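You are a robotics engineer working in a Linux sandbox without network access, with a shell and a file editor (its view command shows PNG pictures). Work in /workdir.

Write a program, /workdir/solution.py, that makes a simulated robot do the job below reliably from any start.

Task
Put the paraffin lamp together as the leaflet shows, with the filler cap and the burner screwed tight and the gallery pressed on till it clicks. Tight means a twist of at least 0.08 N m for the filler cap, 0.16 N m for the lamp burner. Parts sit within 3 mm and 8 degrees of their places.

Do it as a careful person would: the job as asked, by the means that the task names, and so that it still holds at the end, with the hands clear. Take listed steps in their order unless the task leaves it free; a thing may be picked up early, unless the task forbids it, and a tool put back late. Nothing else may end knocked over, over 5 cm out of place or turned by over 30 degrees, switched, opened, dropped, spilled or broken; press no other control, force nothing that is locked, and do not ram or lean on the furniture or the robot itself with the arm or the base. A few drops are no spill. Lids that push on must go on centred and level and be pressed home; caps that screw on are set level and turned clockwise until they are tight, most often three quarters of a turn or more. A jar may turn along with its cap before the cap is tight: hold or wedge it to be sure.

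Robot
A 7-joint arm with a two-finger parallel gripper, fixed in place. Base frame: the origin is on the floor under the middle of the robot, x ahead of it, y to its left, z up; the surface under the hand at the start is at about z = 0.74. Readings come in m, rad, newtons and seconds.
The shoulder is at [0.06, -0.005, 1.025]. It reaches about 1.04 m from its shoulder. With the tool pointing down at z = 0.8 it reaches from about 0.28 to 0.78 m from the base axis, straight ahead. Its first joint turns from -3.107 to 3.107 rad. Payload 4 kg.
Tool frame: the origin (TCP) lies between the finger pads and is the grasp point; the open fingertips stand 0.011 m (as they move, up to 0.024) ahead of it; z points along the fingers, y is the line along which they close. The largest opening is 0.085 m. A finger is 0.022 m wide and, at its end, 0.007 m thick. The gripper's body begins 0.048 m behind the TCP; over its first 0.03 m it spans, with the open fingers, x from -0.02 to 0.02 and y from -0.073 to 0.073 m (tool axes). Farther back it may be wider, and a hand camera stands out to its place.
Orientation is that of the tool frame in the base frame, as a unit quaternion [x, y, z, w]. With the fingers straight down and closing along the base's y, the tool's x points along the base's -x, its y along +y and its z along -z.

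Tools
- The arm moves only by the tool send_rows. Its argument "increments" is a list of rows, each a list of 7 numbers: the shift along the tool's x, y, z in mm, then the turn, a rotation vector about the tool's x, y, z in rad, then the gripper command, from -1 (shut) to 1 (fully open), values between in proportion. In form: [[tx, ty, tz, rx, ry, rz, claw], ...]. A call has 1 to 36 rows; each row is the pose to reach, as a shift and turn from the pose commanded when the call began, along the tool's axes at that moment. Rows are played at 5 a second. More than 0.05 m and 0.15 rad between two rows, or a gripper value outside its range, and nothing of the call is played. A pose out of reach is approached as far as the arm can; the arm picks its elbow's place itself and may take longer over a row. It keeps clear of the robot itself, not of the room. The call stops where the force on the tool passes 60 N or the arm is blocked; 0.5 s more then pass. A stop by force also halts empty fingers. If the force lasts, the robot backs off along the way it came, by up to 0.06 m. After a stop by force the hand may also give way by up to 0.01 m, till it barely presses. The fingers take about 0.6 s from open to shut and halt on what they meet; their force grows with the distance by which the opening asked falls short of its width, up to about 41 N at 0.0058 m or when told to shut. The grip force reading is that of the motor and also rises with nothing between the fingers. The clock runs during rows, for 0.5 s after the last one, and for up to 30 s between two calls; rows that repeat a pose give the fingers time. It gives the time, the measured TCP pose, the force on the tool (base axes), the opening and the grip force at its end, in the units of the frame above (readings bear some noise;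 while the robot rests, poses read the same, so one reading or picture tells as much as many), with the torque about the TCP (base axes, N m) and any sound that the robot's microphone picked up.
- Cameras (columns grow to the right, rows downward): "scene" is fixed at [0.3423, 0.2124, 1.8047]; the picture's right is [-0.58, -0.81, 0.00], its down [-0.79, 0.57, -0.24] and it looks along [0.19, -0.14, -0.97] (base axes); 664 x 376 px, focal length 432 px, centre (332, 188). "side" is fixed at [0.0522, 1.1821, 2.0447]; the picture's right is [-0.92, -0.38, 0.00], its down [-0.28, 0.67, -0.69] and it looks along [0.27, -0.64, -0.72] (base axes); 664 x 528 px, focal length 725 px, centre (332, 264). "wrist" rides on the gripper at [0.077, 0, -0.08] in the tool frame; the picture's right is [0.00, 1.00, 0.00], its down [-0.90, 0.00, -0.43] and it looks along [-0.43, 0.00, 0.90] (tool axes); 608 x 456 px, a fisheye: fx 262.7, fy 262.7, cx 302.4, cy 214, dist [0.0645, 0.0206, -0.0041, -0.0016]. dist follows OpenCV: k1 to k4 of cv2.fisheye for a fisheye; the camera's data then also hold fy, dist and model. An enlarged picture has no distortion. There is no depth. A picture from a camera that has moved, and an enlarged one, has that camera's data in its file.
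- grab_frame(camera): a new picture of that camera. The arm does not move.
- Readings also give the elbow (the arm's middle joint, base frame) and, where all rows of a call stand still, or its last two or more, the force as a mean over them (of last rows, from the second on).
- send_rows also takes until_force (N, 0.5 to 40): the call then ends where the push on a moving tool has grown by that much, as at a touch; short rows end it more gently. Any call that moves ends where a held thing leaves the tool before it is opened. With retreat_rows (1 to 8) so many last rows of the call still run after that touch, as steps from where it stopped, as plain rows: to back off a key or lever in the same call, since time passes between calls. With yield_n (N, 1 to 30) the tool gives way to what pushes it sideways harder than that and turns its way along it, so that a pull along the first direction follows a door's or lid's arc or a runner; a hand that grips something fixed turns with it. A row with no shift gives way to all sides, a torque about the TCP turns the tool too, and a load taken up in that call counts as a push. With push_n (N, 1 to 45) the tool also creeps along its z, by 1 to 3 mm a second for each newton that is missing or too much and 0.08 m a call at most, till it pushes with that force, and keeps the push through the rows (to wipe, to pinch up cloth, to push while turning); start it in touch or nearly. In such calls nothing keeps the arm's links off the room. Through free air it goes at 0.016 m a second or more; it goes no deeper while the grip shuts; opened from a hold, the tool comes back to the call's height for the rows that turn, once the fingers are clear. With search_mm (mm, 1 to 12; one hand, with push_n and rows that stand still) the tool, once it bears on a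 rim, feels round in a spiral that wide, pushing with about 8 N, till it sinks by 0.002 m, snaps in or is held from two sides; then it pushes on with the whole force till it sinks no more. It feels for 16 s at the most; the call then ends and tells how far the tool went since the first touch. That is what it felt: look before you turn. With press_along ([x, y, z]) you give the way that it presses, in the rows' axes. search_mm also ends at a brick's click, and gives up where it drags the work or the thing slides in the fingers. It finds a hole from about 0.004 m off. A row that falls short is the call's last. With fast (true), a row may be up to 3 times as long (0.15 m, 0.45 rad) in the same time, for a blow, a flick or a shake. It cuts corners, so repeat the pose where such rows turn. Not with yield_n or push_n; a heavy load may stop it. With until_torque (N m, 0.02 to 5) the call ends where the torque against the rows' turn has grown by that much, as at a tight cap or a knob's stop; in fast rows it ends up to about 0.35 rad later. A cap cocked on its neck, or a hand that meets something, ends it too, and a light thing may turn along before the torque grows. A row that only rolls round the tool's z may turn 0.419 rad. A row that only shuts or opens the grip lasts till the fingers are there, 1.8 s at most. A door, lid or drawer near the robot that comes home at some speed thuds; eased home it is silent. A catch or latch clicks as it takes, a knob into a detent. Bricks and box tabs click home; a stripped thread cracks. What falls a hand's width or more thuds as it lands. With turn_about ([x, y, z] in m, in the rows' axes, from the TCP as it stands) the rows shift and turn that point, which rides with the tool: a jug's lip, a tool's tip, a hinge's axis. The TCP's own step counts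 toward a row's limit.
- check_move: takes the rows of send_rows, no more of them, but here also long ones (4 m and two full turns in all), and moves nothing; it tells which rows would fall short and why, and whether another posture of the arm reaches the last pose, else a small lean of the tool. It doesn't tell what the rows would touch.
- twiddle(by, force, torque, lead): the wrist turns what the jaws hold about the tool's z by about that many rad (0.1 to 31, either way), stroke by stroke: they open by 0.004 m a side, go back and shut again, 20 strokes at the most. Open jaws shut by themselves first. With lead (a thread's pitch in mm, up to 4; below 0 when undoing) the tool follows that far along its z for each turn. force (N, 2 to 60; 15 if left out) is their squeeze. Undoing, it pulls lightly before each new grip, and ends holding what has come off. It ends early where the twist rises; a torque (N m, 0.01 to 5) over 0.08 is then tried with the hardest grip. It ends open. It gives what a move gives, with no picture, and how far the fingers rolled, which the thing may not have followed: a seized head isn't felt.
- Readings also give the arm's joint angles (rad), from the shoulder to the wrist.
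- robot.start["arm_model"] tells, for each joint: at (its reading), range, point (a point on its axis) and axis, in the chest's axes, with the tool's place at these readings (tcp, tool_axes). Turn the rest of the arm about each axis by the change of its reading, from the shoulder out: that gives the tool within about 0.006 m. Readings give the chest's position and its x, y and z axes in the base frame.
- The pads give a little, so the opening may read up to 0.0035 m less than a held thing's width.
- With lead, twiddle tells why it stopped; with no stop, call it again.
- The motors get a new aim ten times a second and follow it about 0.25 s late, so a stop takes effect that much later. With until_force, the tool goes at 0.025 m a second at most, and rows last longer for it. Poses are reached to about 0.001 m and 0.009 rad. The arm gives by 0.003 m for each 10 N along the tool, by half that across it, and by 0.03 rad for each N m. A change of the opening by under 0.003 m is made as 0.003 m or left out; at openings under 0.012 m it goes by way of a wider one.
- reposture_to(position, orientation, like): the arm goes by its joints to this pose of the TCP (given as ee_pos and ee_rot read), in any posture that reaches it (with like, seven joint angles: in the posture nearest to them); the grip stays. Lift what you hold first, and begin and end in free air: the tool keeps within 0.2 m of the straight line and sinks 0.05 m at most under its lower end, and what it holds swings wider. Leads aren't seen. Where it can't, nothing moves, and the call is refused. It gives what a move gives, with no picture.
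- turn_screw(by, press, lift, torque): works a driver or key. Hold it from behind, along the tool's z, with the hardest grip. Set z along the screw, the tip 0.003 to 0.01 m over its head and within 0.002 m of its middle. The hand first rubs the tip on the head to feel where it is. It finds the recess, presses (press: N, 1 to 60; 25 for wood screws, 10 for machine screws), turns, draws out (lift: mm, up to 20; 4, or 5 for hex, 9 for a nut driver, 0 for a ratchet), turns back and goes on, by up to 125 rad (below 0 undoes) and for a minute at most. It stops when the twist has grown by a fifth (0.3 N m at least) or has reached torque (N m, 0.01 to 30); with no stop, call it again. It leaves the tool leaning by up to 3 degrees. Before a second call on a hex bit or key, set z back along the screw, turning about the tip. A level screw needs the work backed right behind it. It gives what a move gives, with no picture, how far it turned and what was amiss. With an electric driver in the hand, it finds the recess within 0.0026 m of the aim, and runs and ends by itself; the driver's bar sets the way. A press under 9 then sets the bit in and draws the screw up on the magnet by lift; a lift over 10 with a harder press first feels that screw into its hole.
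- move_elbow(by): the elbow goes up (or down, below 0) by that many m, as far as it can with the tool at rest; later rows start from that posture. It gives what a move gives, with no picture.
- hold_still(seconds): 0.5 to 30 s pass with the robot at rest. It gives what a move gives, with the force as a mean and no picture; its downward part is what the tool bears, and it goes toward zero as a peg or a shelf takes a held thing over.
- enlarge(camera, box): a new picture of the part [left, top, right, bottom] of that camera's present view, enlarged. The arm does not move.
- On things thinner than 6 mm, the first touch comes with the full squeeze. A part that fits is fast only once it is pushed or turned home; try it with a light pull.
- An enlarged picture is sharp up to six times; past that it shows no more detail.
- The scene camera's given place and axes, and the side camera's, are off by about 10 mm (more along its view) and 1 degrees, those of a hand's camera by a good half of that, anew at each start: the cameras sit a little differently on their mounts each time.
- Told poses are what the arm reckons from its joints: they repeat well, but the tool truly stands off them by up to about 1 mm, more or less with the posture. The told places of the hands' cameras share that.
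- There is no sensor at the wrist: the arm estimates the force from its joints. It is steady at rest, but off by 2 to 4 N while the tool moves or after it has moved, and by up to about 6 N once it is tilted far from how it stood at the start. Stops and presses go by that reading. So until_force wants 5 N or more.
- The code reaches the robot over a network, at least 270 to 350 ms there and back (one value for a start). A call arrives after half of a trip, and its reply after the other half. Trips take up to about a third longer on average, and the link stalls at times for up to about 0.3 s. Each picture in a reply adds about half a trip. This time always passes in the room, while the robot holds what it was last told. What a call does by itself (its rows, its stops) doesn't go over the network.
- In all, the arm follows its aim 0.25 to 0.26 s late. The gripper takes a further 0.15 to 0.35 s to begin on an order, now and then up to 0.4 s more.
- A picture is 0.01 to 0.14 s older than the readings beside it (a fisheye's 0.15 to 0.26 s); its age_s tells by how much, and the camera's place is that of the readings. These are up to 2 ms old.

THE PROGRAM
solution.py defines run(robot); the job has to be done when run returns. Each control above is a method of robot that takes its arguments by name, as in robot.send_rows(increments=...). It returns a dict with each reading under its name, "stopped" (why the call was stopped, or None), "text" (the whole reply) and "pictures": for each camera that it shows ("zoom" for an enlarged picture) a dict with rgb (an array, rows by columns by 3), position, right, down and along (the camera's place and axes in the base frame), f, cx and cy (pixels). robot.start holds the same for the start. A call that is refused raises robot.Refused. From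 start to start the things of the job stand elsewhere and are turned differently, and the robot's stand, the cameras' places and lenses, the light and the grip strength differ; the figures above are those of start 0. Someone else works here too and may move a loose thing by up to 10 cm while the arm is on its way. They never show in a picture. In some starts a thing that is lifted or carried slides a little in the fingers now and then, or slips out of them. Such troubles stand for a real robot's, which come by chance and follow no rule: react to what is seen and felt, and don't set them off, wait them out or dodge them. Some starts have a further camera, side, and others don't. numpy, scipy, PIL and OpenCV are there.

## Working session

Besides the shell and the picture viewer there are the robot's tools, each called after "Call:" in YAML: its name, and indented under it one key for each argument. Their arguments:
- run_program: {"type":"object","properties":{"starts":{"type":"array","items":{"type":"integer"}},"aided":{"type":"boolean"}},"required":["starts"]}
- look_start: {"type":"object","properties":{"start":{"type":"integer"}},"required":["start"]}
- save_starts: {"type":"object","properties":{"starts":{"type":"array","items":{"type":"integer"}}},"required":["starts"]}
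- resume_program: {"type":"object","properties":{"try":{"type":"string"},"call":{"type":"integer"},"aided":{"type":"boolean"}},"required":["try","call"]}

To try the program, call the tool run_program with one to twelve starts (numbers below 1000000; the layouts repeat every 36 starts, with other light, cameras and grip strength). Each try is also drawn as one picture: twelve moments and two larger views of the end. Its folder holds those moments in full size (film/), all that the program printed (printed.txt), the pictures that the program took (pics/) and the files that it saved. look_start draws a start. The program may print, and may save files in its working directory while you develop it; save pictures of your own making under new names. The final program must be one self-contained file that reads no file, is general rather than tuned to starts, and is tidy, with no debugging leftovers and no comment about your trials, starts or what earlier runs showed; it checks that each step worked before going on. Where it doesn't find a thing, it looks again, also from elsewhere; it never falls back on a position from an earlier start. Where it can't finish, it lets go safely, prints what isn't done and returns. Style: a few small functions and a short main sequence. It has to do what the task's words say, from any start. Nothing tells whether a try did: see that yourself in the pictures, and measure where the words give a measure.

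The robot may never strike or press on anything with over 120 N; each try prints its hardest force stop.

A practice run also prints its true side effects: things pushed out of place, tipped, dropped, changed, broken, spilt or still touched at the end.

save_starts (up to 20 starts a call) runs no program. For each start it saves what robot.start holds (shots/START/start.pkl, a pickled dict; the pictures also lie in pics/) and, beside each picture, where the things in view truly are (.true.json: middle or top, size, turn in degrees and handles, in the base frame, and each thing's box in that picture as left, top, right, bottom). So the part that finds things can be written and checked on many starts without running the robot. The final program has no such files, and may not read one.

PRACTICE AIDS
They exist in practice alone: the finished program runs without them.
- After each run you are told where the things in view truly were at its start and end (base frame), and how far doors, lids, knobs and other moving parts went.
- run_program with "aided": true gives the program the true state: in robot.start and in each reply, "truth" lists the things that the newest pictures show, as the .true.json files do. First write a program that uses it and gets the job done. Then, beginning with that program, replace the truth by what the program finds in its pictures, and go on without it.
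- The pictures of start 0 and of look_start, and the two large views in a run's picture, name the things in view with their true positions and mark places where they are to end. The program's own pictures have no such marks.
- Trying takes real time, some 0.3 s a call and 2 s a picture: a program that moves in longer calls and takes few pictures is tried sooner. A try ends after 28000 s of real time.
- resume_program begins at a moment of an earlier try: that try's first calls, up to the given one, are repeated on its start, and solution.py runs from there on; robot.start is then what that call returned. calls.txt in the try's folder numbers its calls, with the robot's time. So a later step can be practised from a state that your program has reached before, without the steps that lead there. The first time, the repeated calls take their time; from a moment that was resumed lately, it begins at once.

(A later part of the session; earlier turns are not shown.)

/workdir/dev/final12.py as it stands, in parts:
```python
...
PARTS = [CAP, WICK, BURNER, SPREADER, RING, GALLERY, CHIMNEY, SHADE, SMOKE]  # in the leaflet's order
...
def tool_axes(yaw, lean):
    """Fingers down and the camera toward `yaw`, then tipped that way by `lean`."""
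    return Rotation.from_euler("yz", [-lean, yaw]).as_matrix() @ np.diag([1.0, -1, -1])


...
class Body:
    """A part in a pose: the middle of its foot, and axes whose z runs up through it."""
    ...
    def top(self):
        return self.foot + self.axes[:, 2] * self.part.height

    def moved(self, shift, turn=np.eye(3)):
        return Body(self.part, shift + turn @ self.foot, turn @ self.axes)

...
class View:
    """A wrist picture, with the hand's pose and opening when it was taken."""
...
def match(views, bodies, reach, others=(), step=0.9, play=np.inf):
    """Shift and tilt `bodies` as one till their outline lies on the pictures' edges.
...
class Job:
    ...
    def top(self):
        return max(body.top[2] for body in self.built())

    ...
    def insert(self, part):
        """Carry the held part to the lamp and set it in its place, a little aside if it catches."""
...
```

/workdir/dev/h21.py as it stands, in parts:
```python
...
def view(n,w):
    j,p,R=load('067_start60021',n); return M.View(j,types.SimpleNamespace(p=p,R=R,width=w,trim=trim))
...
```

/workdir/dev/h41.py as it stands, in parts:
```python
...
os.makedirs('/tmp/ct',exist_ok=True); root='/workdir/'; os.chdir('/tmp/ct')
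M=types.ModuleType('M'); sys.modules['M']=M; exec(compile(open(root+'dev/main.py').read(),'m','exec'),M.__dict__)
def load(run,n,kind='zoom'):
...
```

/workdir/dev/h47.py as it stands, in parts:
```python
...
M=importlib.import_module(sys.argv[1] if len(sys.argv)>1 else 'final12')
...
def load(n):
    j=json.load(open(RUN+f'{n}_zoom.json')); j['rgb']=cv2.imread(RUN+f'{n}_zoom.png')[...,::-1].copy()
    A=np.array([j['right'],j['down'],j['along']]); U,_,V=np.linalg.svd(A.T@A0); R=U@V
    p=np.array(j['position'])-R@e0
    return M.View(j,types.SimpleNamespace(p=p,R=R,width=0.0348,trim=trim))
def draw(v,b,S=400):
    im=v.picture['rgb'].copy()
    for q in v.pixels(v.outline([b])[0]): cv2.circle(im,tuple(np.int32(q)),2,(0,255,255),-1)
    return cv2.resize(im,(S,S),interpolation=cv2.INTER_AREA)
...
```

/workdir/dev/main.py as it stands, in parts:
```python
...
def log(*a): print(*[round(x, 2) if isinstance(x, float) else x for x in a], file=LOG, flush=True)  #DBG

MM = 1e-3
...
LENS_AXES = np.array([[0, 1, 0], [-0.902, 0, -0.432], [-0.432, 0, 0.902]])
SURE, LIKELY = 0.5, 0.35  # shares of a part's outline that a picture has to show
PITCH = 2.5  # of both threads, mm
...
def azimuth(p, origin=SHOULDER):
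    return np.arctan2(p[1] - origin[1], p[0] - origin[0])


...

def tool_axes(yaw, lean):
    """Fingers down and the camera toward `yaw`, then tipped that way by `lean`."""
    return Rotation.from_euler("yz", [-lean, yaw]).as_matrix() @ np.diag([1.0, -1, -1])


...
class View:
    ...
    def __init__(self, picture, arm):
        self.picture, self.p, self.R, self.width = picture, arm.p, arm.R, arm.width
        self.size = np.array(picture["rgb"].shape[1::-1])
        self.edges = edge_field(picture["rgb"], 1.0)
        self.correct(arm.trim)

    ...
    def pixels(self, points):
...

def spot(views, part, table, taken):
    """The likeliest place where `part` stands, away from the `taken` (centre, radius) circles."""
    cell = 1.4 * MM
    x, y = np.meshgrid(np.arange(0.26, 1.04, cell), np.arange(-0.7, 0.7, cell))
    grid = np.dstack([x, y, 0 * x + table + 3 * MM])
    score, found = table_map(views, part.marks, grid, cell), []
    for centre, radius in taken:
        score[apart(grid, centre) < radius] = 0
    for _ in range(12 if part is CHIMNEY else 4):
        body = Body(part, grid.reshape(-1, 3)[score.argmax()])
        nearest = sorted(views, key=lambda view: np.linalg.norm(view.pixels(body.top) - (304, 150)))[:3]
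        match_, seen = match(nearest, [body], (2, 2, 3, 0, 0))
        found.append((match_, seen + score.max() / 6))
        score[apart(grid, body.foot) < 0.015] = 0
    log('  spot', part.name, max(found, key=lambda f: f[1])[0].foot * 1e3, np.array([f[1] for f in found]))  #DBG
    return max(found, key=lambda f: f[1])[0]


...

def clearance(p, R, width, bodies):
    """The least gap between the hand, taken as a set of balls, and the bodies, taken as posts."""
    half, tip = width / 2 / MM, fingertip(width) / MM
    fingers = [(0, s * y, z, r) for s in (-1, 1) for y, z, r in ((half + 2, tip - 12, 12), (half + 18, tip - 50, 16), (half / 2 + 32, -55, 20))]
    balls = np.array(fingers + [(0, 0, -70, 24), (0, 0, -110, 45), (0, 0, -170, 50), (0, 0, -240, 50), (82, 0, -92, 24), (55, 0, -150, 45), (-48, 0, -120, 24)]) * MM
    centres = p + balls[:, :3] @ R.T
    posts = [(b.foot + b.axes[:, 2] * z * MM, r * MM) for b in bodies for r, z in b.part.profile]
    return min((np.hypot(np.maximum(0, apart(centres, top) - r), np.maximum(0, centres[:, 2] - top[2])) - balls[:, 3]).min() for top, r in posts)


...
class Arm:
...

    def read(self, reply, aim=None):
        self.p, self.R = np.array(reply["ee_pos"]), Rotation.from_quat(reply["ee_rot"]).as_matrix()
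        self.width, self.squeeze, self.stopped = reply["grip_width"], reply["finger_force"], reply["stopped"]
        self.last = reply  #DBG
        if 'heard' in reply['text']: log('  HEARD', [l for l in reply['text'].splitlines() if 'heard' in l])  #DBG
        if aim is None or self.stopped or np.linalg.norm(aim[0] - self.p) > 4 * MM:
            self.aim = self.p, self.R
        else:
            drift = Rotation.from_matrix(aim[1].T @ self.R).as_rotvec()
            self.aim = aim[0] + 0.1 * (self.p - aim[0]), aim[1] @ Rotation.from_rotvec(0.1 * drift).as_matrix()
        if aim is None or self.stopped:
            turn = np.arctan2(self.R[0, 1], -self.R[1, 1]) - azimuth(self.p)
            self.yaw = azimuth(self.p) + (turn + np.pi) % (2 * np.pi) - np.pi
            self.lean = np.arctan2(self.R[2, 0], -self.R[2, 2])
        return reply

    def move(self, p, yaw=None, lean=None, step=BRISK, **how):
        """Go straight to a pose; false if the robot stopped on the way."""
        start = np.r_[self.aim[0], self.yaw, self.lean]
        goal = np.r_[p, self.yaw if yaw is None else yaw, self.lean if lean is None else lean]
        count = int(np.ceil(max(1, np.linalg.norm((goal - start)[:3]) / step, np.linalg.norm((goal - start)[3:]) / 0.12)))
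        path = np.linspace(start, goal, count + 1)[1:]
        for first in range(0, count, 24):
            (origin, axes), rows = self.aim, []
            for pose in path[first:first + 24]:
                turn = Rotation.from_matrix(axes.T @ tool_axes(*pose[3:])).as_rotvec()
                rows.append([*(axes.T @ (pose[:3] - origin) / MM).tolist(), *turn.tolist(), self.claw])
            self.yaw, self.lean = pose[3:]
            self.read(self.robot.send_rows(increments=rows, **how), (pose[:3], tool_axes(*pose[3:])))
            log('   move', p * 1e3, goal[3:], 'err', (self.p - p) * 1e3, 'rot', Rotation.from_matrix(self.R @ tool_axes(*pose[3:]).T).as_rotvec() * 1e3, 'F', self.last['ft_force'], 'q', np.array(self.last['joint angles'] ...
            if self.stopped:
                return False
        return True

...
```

```bash
cd /workdir/dev && cat > h47c.py <<'E'
from h47 import *
import time
from itertools import product
v=load(426)
body=M.match([v],[M.Body(M.CHIMNEY,np.array([.8045,.3043,.7397]))],(3,3,0,0,0))[0]
yaw=np.arctan2(v.R[0,1],-v.R[1,1])
g=M.Body(M.CHIMNEY,body.foot-v.p,M.tool_axes(yaw,0)*[1,-1,-1]).moved(np.zeros(3),v.R.T); g.foot[1]=0
part=M.CHIMNEY; tiles=[]; held=g
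for n in (432,438,443,449,454,460,464):
    v=load(n); t0=time.time()
    fit=lambda h: M.match([v],[h.moved(v.p,v.R)],(4,0.1,30,0.1,10),[],step=1.1,play=(5,5,40,10,10))
    fits=[fit(h) for h in {g,held}]
    pad=g.top-0.8*part.depth*g.axes[:,2]
    for share,a in product((0,0.7),(-0.28,0,0.28)):
        fits.append(fit(g.moved(-share*part.depth*g.axes[:,2]-pad).moved(pad,M.Rotation.from_euler('y',a).as_matrix())))
    b,s=max(fits,key=lambda f:f[1]); held=b.moved(-v.p).moved(np.zeros(3),v.R.T)
    print(n,'mid',(b.top+b.foot)*500,'tilt',np.degrees(b.axes[:2,2]),np.array([f[1] for f in fits]),'%.1fs'%(time.time()-t0)); tiles.append(draw(v,b))
cv2.imwrite('/workdir/v/m.png',np.vstack([np.hstack(tiles[:4]),np.hstack(tiles[4:]+[tiles[0]*0])])[...,::-1])
E
python3 h47c.py
```

```text
432 mid [623.05 -31.93 937.19] tilt [ 0.45 -0.56] [0.43 0.41 0.43 0.35 0.5  0.64 0.45] 2.0s
438 mid [674.01 -36.67 942.35] tilt [13.43 -0.6 ] [0.65 0.62 0.55 0.62 0.34 0.76 0.63 0.43] 2.4s
443 mid [603.92 -32.65 963.65] tilt [17.55 -1.17] [0.78 0.43 0.44 0.43 0.25 0.78 0.56 0.16] 1.8s
449 mid [672.35 -36.03 943.03] tilt [15.33 -1.  ] [0.82 0.65 0.45 0.65 0.32 0.82 0.67 0.45] 2.6s
454 mid [607.86 -32.15 963.48] tilt [13.74 -0.57] [0.78 0.32 0.54 0.32 0.18 0.79 0.51 0.22] 2.2s
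460 mid [674.08 -36.78 942.83] tilt [14.88 -0.87] [0.81 0.66 0.56 0.66 0.34 0.82 0.7  0.52] 2.5s
464 mid [604.18 -33.9  964.64] tilt [17.11 -0.96] [0.82 0.4  0.54 0.4  0.12 0.8  0.56 0.2 ] 1.7s
```

View /workdir/v/m.png

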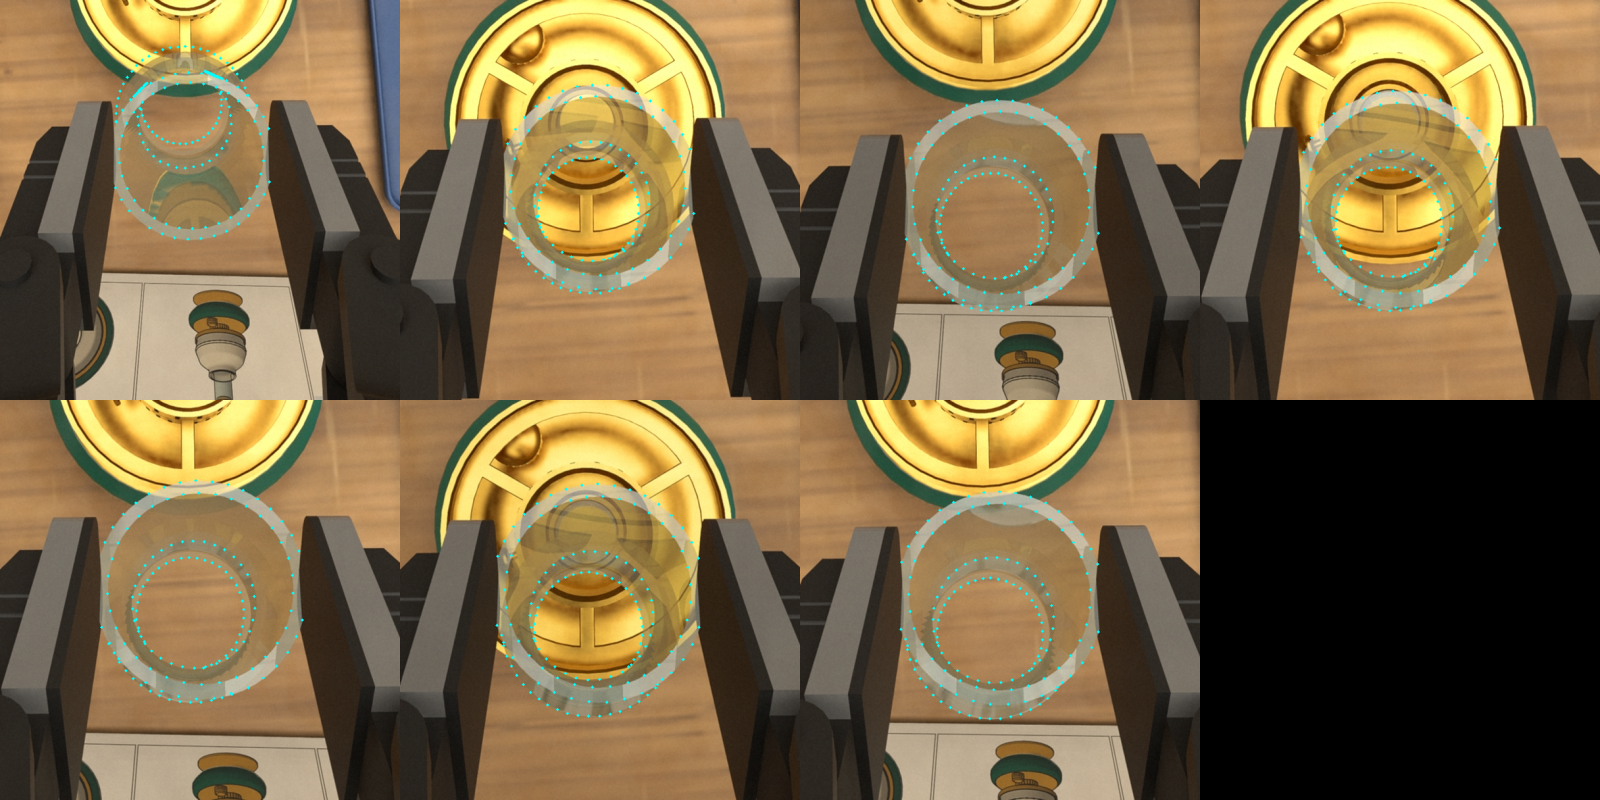

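```bash
cd /workdir && cat > dev/hreg.py <<'E'
import sys,glob,pickle,types,re,cv2,numpy as np,collections
from itertools import product
sys.path.insert(0,'/workdir/dev'); import final12 as M
np.set_printoptions(precision=1,suppress=True,linewidth=200)
P={p.name:p for p in M.PARTS}
fs=[f for f in sorted(glob.glob('/workdir/runs/*/*check_hold*.pkl')) if f.split('/')[3]>='038'][int(sys.argv[1])::2]
res=[]
for f in fs:
    d=pickle.load(open(f,'rb'))
    if not d['bodies']: continue
    d['pic']['rgb']=cv2.imread(f[:-3]+'png')[...,::-1].copy()
    v=M.View(d['pic'],types.SimpleNamespace(p=d['p'],R=d['R'],width=d['w'],trim=d['trim']))
    n,foot,axes=d['bodies'][0]; part=P[n]; g=M.Body(part,foot,axes); D=part.depth*1e3
    if d['w']<part.width-0.005: continue
    tr=d['truth']; T={x['name']:x for x in ((tr['things'] if isinstance(tr,dict) else tr) or [])}
    built=[]
    if 'green lamp fount' in T:
        lamp=np.r_[T['green lamp fount']['centre'][:2],0.74]
        built=[M.Body(q,lamp+M.UP*q.seat) for q in [M.FOUNT]+M.PARTS[1:M.PARTS.index(part)]]
    h=g.moved(-v.p).moved(np.zeros(3),v.R.T)
    fit=lambda h: M.match([v],[h.moved(v.p,v.R)],(4,0.1,D,0.1,10),built,step=1.1,play=(5,5,40,10,10))
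    fits=[fit(h)]
    if fits[0][1]<0.75:
        pad=h.top-0.8*part.depth*h.axes[:,2]
        for share,a in product((0,0.7),(-0.28,0,0.28)):
            fits.append(fit(h.moved(-share*part.depth*h.axes[:,2]-pad).moved(pad,M.Rotation.from_euler('y',a).as_matrix())))
    t=T.get(n)
    res.append((f,n,[(b.top-g.top,np.degrees(b.axes[:2,2]-g.axes[:2,2]),s) for b,s in fits],(round((t['foot_top_z'][1]-g.top[2])*1e3,1),t['tilt']) if t else None))
pickle.dump(res,open(f'/tmp/hreg{sys.argv[1]}.pkl','wb'))
E
time (OMP_NUM_THREADS=1 timeout 560 python3 dev/hreg.py 0 & OMP_NUM_THREADS=1 timeout 560 python3 dev/hreg.py 1; wait)
cat > dev/hreg2.py <<'E'
import pickle,numpy as np,collections
np.set_printoptions(precision=1,suppress=True,linewidth=200)
res=sum([pickle.load(open(f'/tmp/hreg{i}.pkl','rb')) for i in (0,1)],[]); print(len(res),'fallback',sum(len(r[2])>1 for r in res),'<0.7',sum(r[2][0][2]<0.7 for r in res))
for f,n,fits,t in sorted(res,key=lambda r:r[0]):
    a=fits[0]; i=int(np.argmax([x[2] for x in fits])); c=fits[i]
    if np.linalg.norm(a[0]-c[0])>0.001 or abs(a[1]-c[1]).max()>2:
        print(f[14:-4].replace('check_hold_','').replace('start',''),'A',a[0]*1e3,a[1],'%.2f'%a[2],'C',i,c[0]*1e3,c[1],'%.2f'%c[2],t)
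E
python3 dev/hreg2.py | sed 's/np.float64//'
```

```text
1171 fallback 134 <0.7 52
039_232/027_filler_cap A [ 0.  -0.   0.2] [-0.9  0.4] 0.72 C 5 [-0.8  0.4 -1. ] [ 0.2 -0.1] 0.77 ((-1.4), 0)
039_234/027_filler_cap A [ 0.1 -0.1  0.3] [-1.4  0.2] 0.70 C 5 [-0.7  0.  -0.7] [-0.1  0.2] 0.82 ((-0.6), 0)
039_236/050_flame_spreader A [-0.1  0.  -0.1] [ 1.1 -0.2] 0.74 C 5 [-0.9  0.2 -1.3] [-0.4 -0.4] 0.91 ((-1.0), 0)
041_1002/025_filler_cap A [ 0.5 -0.3 -0.1] [0.9 0.4] 0.66 C 1 [1.3 0.5 0.2] [12.2  8.5] 0.77 ((-0.2), 0)
042_1009/050_flame_spreader A [ 0.1  0.1 -0.1] [-0.1  0. ] 0.74 C 5 [-0.7  0.2 -1.2] [-0.5  0.1] 0.78 ((-0.5), 1)
042_1009/051_flame_spreader A [ 0.  -0.2  0.3] [-0.   0.1] 0.74 C 5 [-0.7  0.  -0.8] [-0.3  0.2] 0.86 ((0.1), 1)
042_233/027_filler_cap A [0.  0.  0.2] [-1.2  0.5] 0.74 C 5 [-0.7 -0.1 -0.8] [0.2 0.1] 0.82 ((0.0), 0)
042_235/027_filler_cap A [ 0.  -0.1  0.1] [-1.1  0.2] 0.65 C 5 [-0.8  0.2 -1. ] [-0.3 -0.6] 0.73 ((-0.9), 0)
043_200/050_flame_spreader A [ 0.1  0.  -0. ] [0.2 0.5] 0.73 C 5 [-0.7  0.2 -1.1] [-0.  0.] 0.80 ((-0.9), 0)
043_234/027_filler_cap A [0.  0.  0.1] [-1.1  0.4] 0.70 C 5 [-0.7  0.2 -0.8] [-0.1  0.2] 0.80 ((-1.4), 0)
043_235/027_filler_cap A [ 0.1 -0.1  0.3] [-1.5  0.1] 0.71 C 5 [-0.7  0.2 -0.8] [-0.2 -0.2] 0.79 ((-0.4), 0)
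045_1021/027_filler_cap A [ 0.1 -0.1  0.3] [-0.9  0.1] 0.70 C 5 [-0.5  0.1 -0.5] [0.2 0.1] 0.82 ((0.1), 0)
047_1003/027_filler_cap A [ 0.1 -0.1  0.4] [-0.9  0.2] 0.73 C 5 [-0.6  0.  -0.4] [-0.   0.2] 0.80 ((-0.6), 0)
047_1003/066_flame_spreader A [ 0.1 -0.2  0. ] [ 0.1 -0.1] 0.69 C 5 [-0.7  0.1 -1.2] [-0.1  0.3] 0.73 ((-1.3), 1)
047_1009/025_filler_cap A [ 0.1  0.4 -1.1] [-0.   1.2] 0.20 C 1 [  1.6  -0.2 -11.9] [16.7 -2.8] 0.27 ((-0.2), 1)
047_1009/027_filler_cap A [0.1 0.1 0.2] [-0.7  0.2] 0.67 C 5 [-0.8  0.1 -0.9] [0.3 0.3] 0.77 ((-0.4), 0)
047_1027/027_filler_cap A [0.1 0.1 0.3] [-1.1  0.7] 0.62 C 5 [-0.9  0.4 -1.3] [-0.3 -0.7] 0.70 ((-1.1), 0)
047_1029/027_filler_cap A [ 0.1 -0.1  0.2] [-0.9 -0.4] 0.71 C 5 [-0.9  0.  -1.1] [ 0.1 -0.1] 0.80 ((-0.4), 0)
050_36033/070_glass_chimney A [ 0.  -0.7  4.4] [-0.3 -0.2] 0.66 C 5 [ 1.1 -0.4 -1.4] [ 0.4 -0.3] 0.80 ((1.2), 0)
052_50009/048_filler_cap A [-0.3  0.1 -0.4] [-1.4 -0.6] 0.72 C 5 [-1.1  0.5 -1.6] [-0.2 -0.7] 0.76 ((-0.2), 0)
056_50041/025_filler_cap A [-1.2  0.5 -3.1] [-0.6  0.4] 0.20 C 4 [ -2.2   1.4 -17.5] [17.4 -2.5] 0.44 ((-0.5), 0)
065_50020/030_filler_cap A [-0.   0.  -0.1] [-0.6  0.5] 0.74 C 5 [-0.6  0.4 -0.8] [0.2 0.4] 0.80 ((-0.6), 0)
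065_50033/030_filler_cap A [-0.   0.   0.3] [-1.2  0.2] 0.70 C 5 [-0.8 -0.1 -0.7] [-0.  -0.1] 0.82 ((0.2), 0)
065_50041/027_filler_cap A [-0.1 -0.1 -0. ] [-1.   0.1] 0.67 C 5 [-1.1 -0.1 -1.4] [ 0.4 -0.6] 0.77 ((-1.0), 0)
066_50041/027_filler_cap A [ 0.1 -0.1  0.3] [-1.2  0.4] 0.67 C 5 [-0.7 -0.1 -0.9] [0.4 0.1] 0.79 ((-0.4), 0)
066_50041/030_filler_cap A [ 0.1 -0.   0.2] [-1.   0.3] 0.68 C 5 [-0.8 -0.  -1. ] [ 0.3 -0.1] 0.78 ((-0.4), 0)
068_60021/027_filler_cap A [ 0.1 -0.   0.3] [-1.3  0.3] 0.70 C 5 [-0.9 -0.  -1. ] [-0.2  0. ] 0.72 ((-0.8), 0)
071_60047/027_filler_cap A [ 0.  -0.   0.2] [-0.7  0.1] 0.75 C 5 [-0.4 -0.3 -0.7] [0.3 0.2] 0.78 ((0.2), 0)
real	2m10.651s
user	3m55.624s
sys	0m12.:00s
```

```bash
cd /workdir && python3 - <<'E'
s=open('dev/main12.py').read()
def rep(a,b,n=1):
    global s
    assert s.count(a)==n,(s.count(a),a)
    s=s.replace(a,b)
rep('SURE, LIKELY = 0.5, 0.35','PLAIN, SURE, LIKELY = 0.65, 0.5, 0.35')
rep('''def tool_axes(yaw, lean):
    """Fingers down and the camera toward `yaw`, then tipped that way by `lean`."""
    return Rotation.from_euler("yz", [-lean, yaw]).as_matrix() @ np.diag([1.0, -1, -1])''',
'''def tool_axes(yaw, lean, bank=0):
    """Fingers down and the camera toward `yaw`, then tipped that way by `lean` and sideways by `bank`."""
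    return Rotation.from_euler("xyz", [bank, -lean, yaw]).as_matrix() * [1, -1, -1]''')
rep('''        self.picture, self.p, self.R, self.width = picture, arm.p, arm.R, arm.width
''','''        self.picture, self.p, self.R, self.width = picture, arm.p, arm.R, arm.width
        self.pose = arm.p, arm.yaw, arm.lean
''')
rep('''def spot(views, part, table, taken):''','''def facing(views, body):
    """The views, those first that have `body` well in front of the fingers."""
    return sorted(views, key=lambda view: np.linalg.norm(view.pixels(body.top) - (304, 150)))


def spot(views, part, table, taken):''')
rep('''        nearest = sorted(views, key=lambda view: np.linalg.norm(view.pixels(body.top) - (304, 150)))[:3]
        match_, seen = match(nearest, [body], (2, 2, 3, 0, 0))
''','''        match_, seen = match(facing(views, body)[:3], [body], (2, 2, 3, 0, 0))
''')
rep('''def clearance(p, R, width, bodies):''','''def slips(hold):
    """Poses that a held part may take as it slides down between the pads and swings about them."""
    grip = hold.part.depth * hold.axes[:, 2]
    pads = hold.top - 0.8 * grip
    swings = Rotation.from_euler("y", [[-0.28], [0], [0.28]]).as_matrix()
    return [hold.moved(-pads - share * grip).moved(pads, swing) for share in (0, 0.7) for swing in swings]


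def clearance(p, R, width, bodies):''')
i=s.index('        if aim is None or self.stopped or np.linalg.norm'); j=s.index('        return reply\n',i)
s=s[:i]+'''        if aim and not self.stopped:
            shift, turn = self.p - aim[0], Rotation.from_matrix(aim[1].T @ self.R).as_rotvec()
            if np.linalg.norm(shift) < 4 * MM and np.linalg.norm(turn) < 0.05:
                self.aim = aim[0] + 0.1 * shift, aim[1] @ Rotation.from_rotvec(0.1 * turn).as_matrix()
                return True
        self.bank, tip, yaw = Rotation.from_matrix(self.R * [1, -1, -1]).as_euler("xyz")
        self.yaw, self.lean = azimuth(self.p) + (yaw - azimuth(self.p) + np.pi) % (2 * np.pi) - np.pi, -tip
        self.aim = self.p, self.R
        return False
'''+s[j+len('        return reply\n'):]
rep('''    def read(self, reply, aim=None):
''','''    def read(self, reply, aim=None):
        """Take in a reply; true if the tool has reached `aim`, else it goes on from where it stands."""
''')
rep('''        """Go straight to a pose; false if the robot stopped on the way."""
        start = np.r_[self.aim[0], self.yaw, self.lean]
        goal = np.r_[p, self.yaw if yaw is None else yaw, self.lean if lean is None else lean]
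''','''        """Go straight to a pose; false if the robot stopped on the way or fell short."""
        start = np.r_[self.aim[0], self.yaw, self.lean, self.bank]
        goal = np.r_[p, self.yaw if yaw is None else yaw, self.lean if lean is None else lean, 0]
''')
open('dev/main.py','w').write(s)
E
grep -n 'def move' -A24 dev/main.py; grep -n 'def stroke' -A50 dev/main.py | cut -c1-200; grep -n 'def check_hold' -A16 dev/main.py| cut -c1-200;  grep -n 'def insert' -A24 dev/main.py| cut -c1-200; grep -n 'def fit' -A50 dev/main.py| cut -c1-200
```

```text
112:    def moved(self, shift, turn=np.eye(3)):
113-        return Body(self.part, shift + turn @ self.foot, turn @ self.axes)
114-
115-    def hull(self, margin):
116-        rims = [(r * MM + margin) * heading(a) + UP * z * MM for r, z in self.part.profile for a in np.arange(12) * np.pi / 6]
117-        return self.foot + np.array(rims) @ self.axes.T
118-
119-    def contains(self, points):
120-        x, y, z = np.moveaxis(np.float32((points - self.foot) @ self.axes * 1e4), -1, 0)
121-        return cv2.remap(self.part.section, np.hypot(x, y), z + 10, cv2.INTER_NEAREST) > 0
122-
123-    def edges(self, eye):
124-        """Short strokes (pairs of points) along the sharp rims and the silhouette, seen from `eye`."""
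125-        x, y, height = (eye - self.foot) @ self.axes / MM
126-        distance, corners = np.hypot(x, y), self.part.profile
127-        sides = np.roll(corners, -1, 0) - corners
128-        normals = unit(sides[:, ::-1] * [1, -1])
129-        spacing, strokes = 0.7 + corners.max() / 60, []
130-        for (r, z), side, before, after in zip(corners, sides, np.roll(normals, 1, 0), normals):
131-            a = np.linspace(0, 2 * np.pi, int(2 * np.pi * r / spacing), endpoint=False)
132-            first, second = (n[0] * (distance * np.cos(a) - r) + n[1] * (height - z) > 0 for n in (before, after))
133-            strokes += [[(r, z, t), (r, z, t + 0.01)] for t in a[(first != second) | first & (before @ after < 0.8)]]
134-            graze = (r - after[1] * (height - z) / after[0]) / distance if after[0] > 0.01 else 1
135-            if abs(graze) < 1:
136-                along = np.arange(0.3, np.hypot(*side), spacing) / np.hypot(*side)
--
394:    def move(self, p, yaw=None, lean=None, step=BRISK, **how):
395-        """Go straight to a pose; false if the robot stopped on the way or fell short."""
396-        start = np.r_[self.aim[0], self.yaw, self.lean, self.bank]
397-        goal = np.r_[p, self.yaw if yaw is None else yaw, self.lean if lean is None else lean, 0]
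398-        count = int(np.ceil(max(1, np.linalg.norm((goal - start)[:3]) / step, np.linalg.norm((goal - start)[3:]) / 0.12)))
399-        path = np.linspace(start, goal, count + 1)[1:]
400-        for first in range(0, count, 24):
401-            (origin, axes), rows = self.aim, []
402-            for pose in path[first:first + 24]:
403-                turn = Rotation.from_matrix(axes.T @ tool_axes(*pose[3:])).as_rotvec()
404-                rows.append([*(axes.T @ (pose[:3] - origin) / MM).tolist(), *turn.tolist(), self.claw])
405-            self.yaw, self.lean = pose[3:]
406-            self.read(self.robot.send_rows(increments=rows, **how), (pose[:3], tool_axes(*pose[3:])))
407-            log('   move', p * 1e3, goal[3:], 'err', (self.p - p) * 1e3, 'rot', Rotation.from_matrix(self.R @ tool_axes(*pose[3:]).T).as_rotvec() * 1e3, 'F', self.last['ft_force'], 'q', np.array(self.last['joint angles']), 'w', self.width * 1e3, (self.stopped or '')[:150], how or '')  #DBG
408-            if self.stopped:
409-                return False
410-        return True
411-
412-    def approach(self, p):
413-        """Move till something is touched; a stop is tried once more, as the force reading is noisy."""
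414-        return self.move(p, until_force=10) or self.move(p, until_force=10)
415-
416-    def rise(self, z):
417-        for _ in range(3):
418-            if self.p[2] < z - 0.004:
421:    def stroke(self, steps, **how):
422-        """Play rows that only advance (mm) and roll along the fingers."""
423-        rows = [[0, 0, advance, 0, 0, roll, self.claw] for advance, roll in steps]
424-        return self.read(self.robot.send_rows(increments=rows, **how), None if how else self.aim)
425-
426-    def jaws(self, width):
427-        self.claw = float(np.clip(2 * width / OPEN - 1, -1, 1))
428-        self.stroke([(0, 0)])
429-        log('   jaws', width * 1e3, self.width * 1e3, self.last['finger_force'], self.last['ft_force'])  #DBG
430-
431-    def twiddle(self, angle):
432-        """One clockwise stroke on a thread; gives the angle that the fingers rolled."""
433-        reply = self.read(self.robot.twiddle(by=angle, force=20, torque=0.16, lead=PITCH))
434-        self.claw = min(1, 2 * self.width / OPEN - 1)
435-        return reply["fingers rolled"]
436-
437-    def unfold(self):
438-        """Go up, and by the joints into the posture with the elbow high and the camera facing out."""
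439-        self.rise(1.14)
440-        for yaw in (-0.6, 0, 0.6):
441-            p, R = level(SHOULDER, 1.14) + 0.45 * heading(yaw), Rotation.from_matrix(tool_axes(yaw, 0.2))
442-            with suppress(self.robot.Refused):
443-                self.read(self.robot.reposture_to(position=p.tolist(), orientation=R.as_quat().tolist(), like=[yaw, 0.7, 0, 1.3, 0, 0.9, 0]))
444-                return
445-
446-    def look(self, bodies=(), margin=0.0):
447-        """Settle and take a wrist picture, enlarged round `bodies` if any are given."""
448-        self.read(self.robot.hold_still(seconds=0.5), self.aim)
449-        if bodies:
450-            whole = View(self.robot.start["pictures"]["wrist"], self)
451-            pixels = whole.pixels(np.concatenate([body.hull(margin) for body in bodies]))
452-            middle = np.clip((pixels.min(0) + pixels.max(0)) / 2, 20, whole.size - 20)
453-            half = np.clip(np.ptp(pixels, axis=0).max() / 2 + 6, 38, 220)
454-            box = np.r_[np.maximum(middle - half, 0), np.minimum(middle + half, whole.size)]
455-            reply = self.robot.enlarge(camera="wrist", box=box.tolist())
456-        else:
457-            reply = self.robot.grab_frame(camera="wrist")
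458-        picture = reply["pictures"]["zoom" if bodies else "wrist"]
459-        self.truth = reply.get('truth')  #DBG
460-        self.n += 1; name = f'{self.n:03d}_{sys._getframe(1).f_code.co_name}_{bodies[0].part.name if bodies else ""}'.replace(' ', '_')  #DBG
461-        pickle.dump(dict(pic={k: v for k, v in picture.items() if k != 'rgb'}, p=self.p, R=self.R, trim=self.trim, truth=self.truth, w=self.width, yaw=self.yaw, lean=self.lean, bodies=[(b.part.nam
462-        cv2.imwrite(name + '.png', picture['rgb'][..., ::-1])  #DBG
463-        return View(picture, self)
464-
465-
466-def things(tr):  #DBG
467-    return {t['name'].replace('green lamp ', ''): t for t in (tr['things'] if isinstance(tr, dict) else tr or [])}  #DBG
468-def tr(arm, part):  #DBG
469-    t = things(arm.truth).get(part.name)  #DBG
470-    return f"| true {t['centre']} foot {t['foot_top_z'][0]} yaw {t['yaw']} tilt {t['tilt']}" if t else ''  #DBG
471-# ---------------------------------------------------------------- the job
670:    def check_hold(self):
671-        """Measure how the part sits in the fingers now; false if it has slipped out or doesn't show."""
672-        arm, part = self.arm, self.held.part
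673-        view = arm.look(self.carried(), 0.011)
674-        if not self.holds():
675-            return False
676-        guesses, reach = [hold.moved(arm.p, arm.R) for hold in {self.gripped, self.held}], (4, 0.1, part.depth / MM, 0.1, 10)
677-        body, score = max((match([view], [guess], reach, self.built(), step=1.1, play=(5, 5, 40, 10, 10)) for guess in guesses), key=lambda f: f[1])
678-        was = self.held  #DBG
679-        if score > LIKELY:
680-            self.held = body.moved(-arm.p).moved(np.zeros(3), arm.R.T)
681-        log('  hold', 'top', self.held.top * 1e3, 'd', (self.held.top - was.top) * 1e3, 'tilt', np.degrees(self.held.axes[:, 2] - was.axes[:, 2]), score, 'w', arm.width * 1e3, tr(arm, part))  #DBG
682-        return score > LIKELY
683-
684-    def holding_pose(self, foot, yaw):
685-        """The hand's pose that stands the held part upright on `foot`."""
686-        lean = np.arctan2(self.held.axes[0, 2], -self.held.axes[2, 2])
725:    def insert(self, part):
726-        """Carry the held part to the lamp and set it in its place, a little aside if it catches."""
727-        for nudge in ((0, 0), (0, 0), (1.2, 0), (-1.2, 0), (0, 1.2), (0, -1.2)):
728-            goal = self.home(part, part.loose)
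729-            yaw = choose_pose(goal, [max(0, self.arm.lean)], self.others(part))[0] if part is CAP else azimuth(goal.foot)
730-            back = 0 if part is SHADE else part.radius + 0.04
731-            self.travel(*self.holding_pose(level(goal.foot, self.top() + 0.012) - back * heading(yaw), yaw))
732-            if self.check_hold() and self.find_lamp():
733-                seat = self.seat_for(part)
734-                foot = seat + np.r_[nudge, 0] * MM
735-                above = self.holding_pose(level(foot, self.top() + 0.012), yaw)
736-                self.arm.move(*above)
737-                if self.lower(foot):
738-                    self.let_go(part)
739-                    return self.sits(Body(part, seat), 3 * MM)
740-                log('  BLOCKED')  #DBG
741-                self.arm.move(*above, step=GENTLE)
742-            if not self.held:
743-                break
744-        return False
745-
746-    def screw(self, part):
747-        """Turn the part down its thread and tighten it; false if the thread never took."""
748-        arm, body = self.arm, self.loose[part]
749-        yaw, swing = azimuth(body.foot), 1.0
790:    def fit(self, part):
791-        """Put one part in its place, finding and picking it anew if it was lost on the way."""
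792-        for _ in range(8):
793-            if not self.loose.get(part):
794-                self.arm.jaws(opening(part))
795-                self.spot_parts(self.survey())
796-            if self.pick(part) and self.insert(part):
797-                if not part.loose:
798-                    return True
799-                if self.screw(part) if part.torque else self.press(part):
800-                    return self.sits(self.home(part), 6 * MM)
801-            self.put_back()
802-        return False
803-
804-    def assemble(self):
805-        for part in PARTS:
806-            log('==', part.name, self.arm.last['clock'], time.process_time())  #DBG
807-            if not self.fit(part):
808-                return
809-            self.fitted.append(part)
810-            del self.loose[part]
811-
812-    def withdraw(self):
813-        self.put_back()
814-        self.arm.jaws(OPEN)
815-        self.arm.rise(self.headroom(0) + 0.02)
816-        self.arm.move(self.arm.p - 0.08 * heading(azimuth(self.arm.p)) + UP * 0.03)
817-
818-
819-def run(robot):
820-    job = Job(robot)
821-    try:
822-        job.arm.unfold()
823-        if job.find_all():
824-            job.assemble()
825-    except robot.Refused as refusal:
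826-        print("The robot refused a move:", refusal)
827-    job.withdraw()
828-    log('END', job.arm.last['clock'], time.process_time())  #DBG
829-    missing = [part.name for part in PARTS if part not in job.fitted]
830-    print("Not done: " + ", ".join(missing) if missing else "The lamp is assembled.")
```

```bash
cd /workdir && python3 - <<'E'
import glob,re,numpy as np
n=0;tot=0
for f in sorted(glob.glob('runs/*/log.txt')):
    if f.split('/')[1]<'038': continue
    for l in open(f):
        m=re.match(r'\s+move .* err \[(.*?)\] rot \[(.*?)\]',l)
        if m:
            tot+=1
            e=np.linalg.norm(np.array(m.group(1).split(),float)); r=np.linalg.norm(np.array(m.group(2).split(),float))
            if (3.5<e<1e9 or r>30) and 'stopped' not in l:
                n+=1
                if n<25: print(f.split('/')[1],l[:170].strip())
print(n,tot)
E
```

```text
038_start144 move [625.29 115.14 947.32] [0.2 0.8] err [ 0.61  0.26 91.48] rot [ 2.09 -2.68  1.02] F [-1.9, 0.8, -0.2] q [ 0.17  0.23 -0.03  1.95  0.02  0.15 -0.02] w 56.0  {'until
038_start144 move [625.29 115.14 947.32] [0.2 0.8] err [ 0.31  0.26 32.18] rot [ 1.91 -0.85  1.09] F [-0.9, 1.1, 0.6] q [ 0.19  0.34 -0.01  2.05  0.03 -0.04 -0.02] w 56.0  {'until_
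038_start200 move [600.55 -59.01 947.06] [-0.11  0.8 ] err [ 0.65  0.51 93.44] rot [-3.19  3.18 -1.  ] F [0.0, -2.0, -3.6] q [-0.12  0.16 -0.01  2.04  0.04  0.15 -0.03] w 56.9  {'u
038_start200 move [600.55 -59.01 947.06] [-0.11  0.8 ] err [ 0.95  0.61 33.84] rot [-3.19  3.18 -1.  ] F [0.1, -2.2, -3.5] q [-0.09  0.27  0.02  2.14  0.04 -0.07 -0.04] w 56.9  {'u
038_start202 move [618.44  -2.1  946.44] [-0.   0.8] err [ 0.66  0.2  91.16] rot [ 0.77 -2.76 -0.18] F [0.0, 0.2, 2.1] q [ 0.01  0.2   0.02  2.   -0.06  0.14  0.06] w 56.2  {'until
038_start202 move [618.44  -2.1  946.44] [-0.   0.8] err [ 0.66  0.4  31.56] rot [ 0.77 -2.76 -0.18] F [-1.4, -0.3, 2.1] q [-0.03  0.3  -0.02  2.1  -0.07 -0.06  0.07] w 56.2  {'unt
038_start202 move [619.11  -2.25 946.49] [-0.    0.79] err [ 1.09 -0.05 91.71] rot [8.16 4.76 4.45] F [0.0, 0.8, 2.1] q [-0.02  0.2  -0.    1.98 -0.09  0.17  0.09] w 55.9  {'until_
038_start202 move [619.11  -2.25 946.49] [-0.    0.79] err [ 0.49  0.35 31.81] rot [-0.77  2.16  5.06] F [-0.9, 0.2, 2.3] q [-0.03  0.3  -0.02  2.09 -0.08 -0.04  0.09] w 55.9  {'un
038_start205 move [686.35  11.63 869.14] [0.02 0.11] err [ 0.45 -0.13  4.06] rot [ 0.8  -0.74  3.41] F [-0.6, 1.9, 7.5] q [ 0.02  0.82 -0.    1.18  0.    1.03  0.01] w 20.8  {'unti
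038_start205 move [686.79  11.5  917.1 ] [0.02 0.11] err [-0.59  0.   -3.8 ] rot [ 0.8  -0.74  3.41] F [0.3, 0.5, 1.1] q [ 0.02  0.78 -0.    1.13  0.    1.12  0.01] w 36.8
038_start205 move [686.68  11.5  926.58] [0.02 0.11] err [ 0.32  0.3  -3.58] rot [-0.76 -0.75 -4.69] F [2.0, 0.3, 0.6] q [ 0.02  0.77  0.    1.11  0.    1.15 -0.  ] w 36.8
038_start205 move [ 581.38 -256.36  926.58] [-0.46  0.  ] err [-0.28  0.96 -3.48] rot [ 0.91  3.89 -2.91] F [0.6, 1.6, 0.3] q [-0.4   0.74  0.12  1.16 -0.08  1.24  0.05] w 36.8
038_start205 move [678.75  11.09 946.96] [0.02 0.8 ] err [ 0.65  0.11 93.64] rot [-1.21 -2.32  4.41] F [-0.6, 0.7, 0.9] q [ 0.03  0.32  0.02  1.82 -0.08  0.2   0.08] w 57.0  {'unti
038_start205 move [678.75  11.09 946.96] [0.02 0.8 ] err [ 0.35  0.41 34.34] rot [-1.79 -0.49 -4.51] F [-3.6, -1.0, 0.1] q [ 0.03  0.41  0.01  1.92 -0.08  0.02  0.08] w 57.0  {'unt
038_start219 move [632.3 128.7 904.3] [0.05 0.01] err [-2.5 -0.4 -8.6] rot [ -0.19   3.99 -13.99] F [1.1, 1.3, -1.9] q [ 0.23  0.77  0.01  1.2  -0.01  1.17 -0.18] w 44.1
038_start219 move [621.07 126.4  946.47] [0.22 0.8 ] err [-0.37 -0.   92.13] rot [ 3.53 -4.29  1.34] F [0.9, -0.2, -2.1] q [ 0.19  0.23 -0.03  1.96 -0.01  0.14  0.01] w 55.8  {'unt
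038_start219 move [621.07 126.4  946.47] [0.22 0.8 ] err [-0.37  0.3  31.93] rot [ 3.53 -4.29  1.34] F [0.3, 0.2, -1.4] q [ 0.2   0.33 -0.02  2.06 -0.   -0.06  0.01] w 55.8  {'unti
038_start223 move [598.64  50.78 947.15] [0.09 0.8 ] err [ 0.66  0.32 93.45] rot [-1.86  0.55  3.  ] F [0.6, 1.4, -0.5] q [ 0.13  0.15  0.05  2.04 -0.1   0.15  0.11] w 56.8  {'unti
038_start223 move [598.64  50.78 947.15] [0.09 0.8 ] err [ 0.16 -0.08 34.95] rot [-1.86  0.55  3.  ] F [-0.5, 1.2, 0.1] q [ 0.05  0.26 -0.05  2.14 -0.12 -0.07  0.13] w 56.8  {'unti
038_start226 move [596.33  85.87 948.12] [0.16 0.79] err [-0.33  0.03 91.28] rot [-0.36  2.6  -1.38] F [2.2, 2.8, -1.3] q [ 0.17  0.16  0.02  2.03 -0.03  0.16  0.02] w 56.8  {'unti
038_start226 move [596.33  85.87 948.12] [0.16 0.79] err [ 0.07 -0.17 32.18] rot [-0.36  2.6  -1.38] F [1.5, 1.3, -0.4] q [ 0.15  0.27 -0.01  2.13 -0.03 -0.05  0.04] w 56.8  {'unti
038_start231 move [607.14 -37.25 946.69] [-0.07  0.8 ] err [ 0.66 -0.15 92.91] rot [ 1.18  3.3  -0.46] F [-3.0, 1.3, -2.6] q [-0.03  0.17  0.05  2.02 -0.09  0.15  0.09] w 56.7  {'u
038_start231 move [607.14 -37.25 946.69] [-0.07  0.8 ] err [ 0.16 -0.05 33.61] rot [ 1.18  3.3  -0.46] F [-1.7, -0.4, -0.3] q [-0.1   0.28 -0.03  2.13 -0.1  -0.07  0.1 ] w 56.7  {'
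039_start231 move [618.49 -38.09 906.3 ] [-0.26  0.01] err [-1.19 -0.91 -7.6 ] rot [-3.84  8.69 -0.02] F [1.0, -0.1, 0.2] q [-0.03  0.71  0.08  1.3  -0.05  1.13 -0.15] w 43.7
215 11528
```

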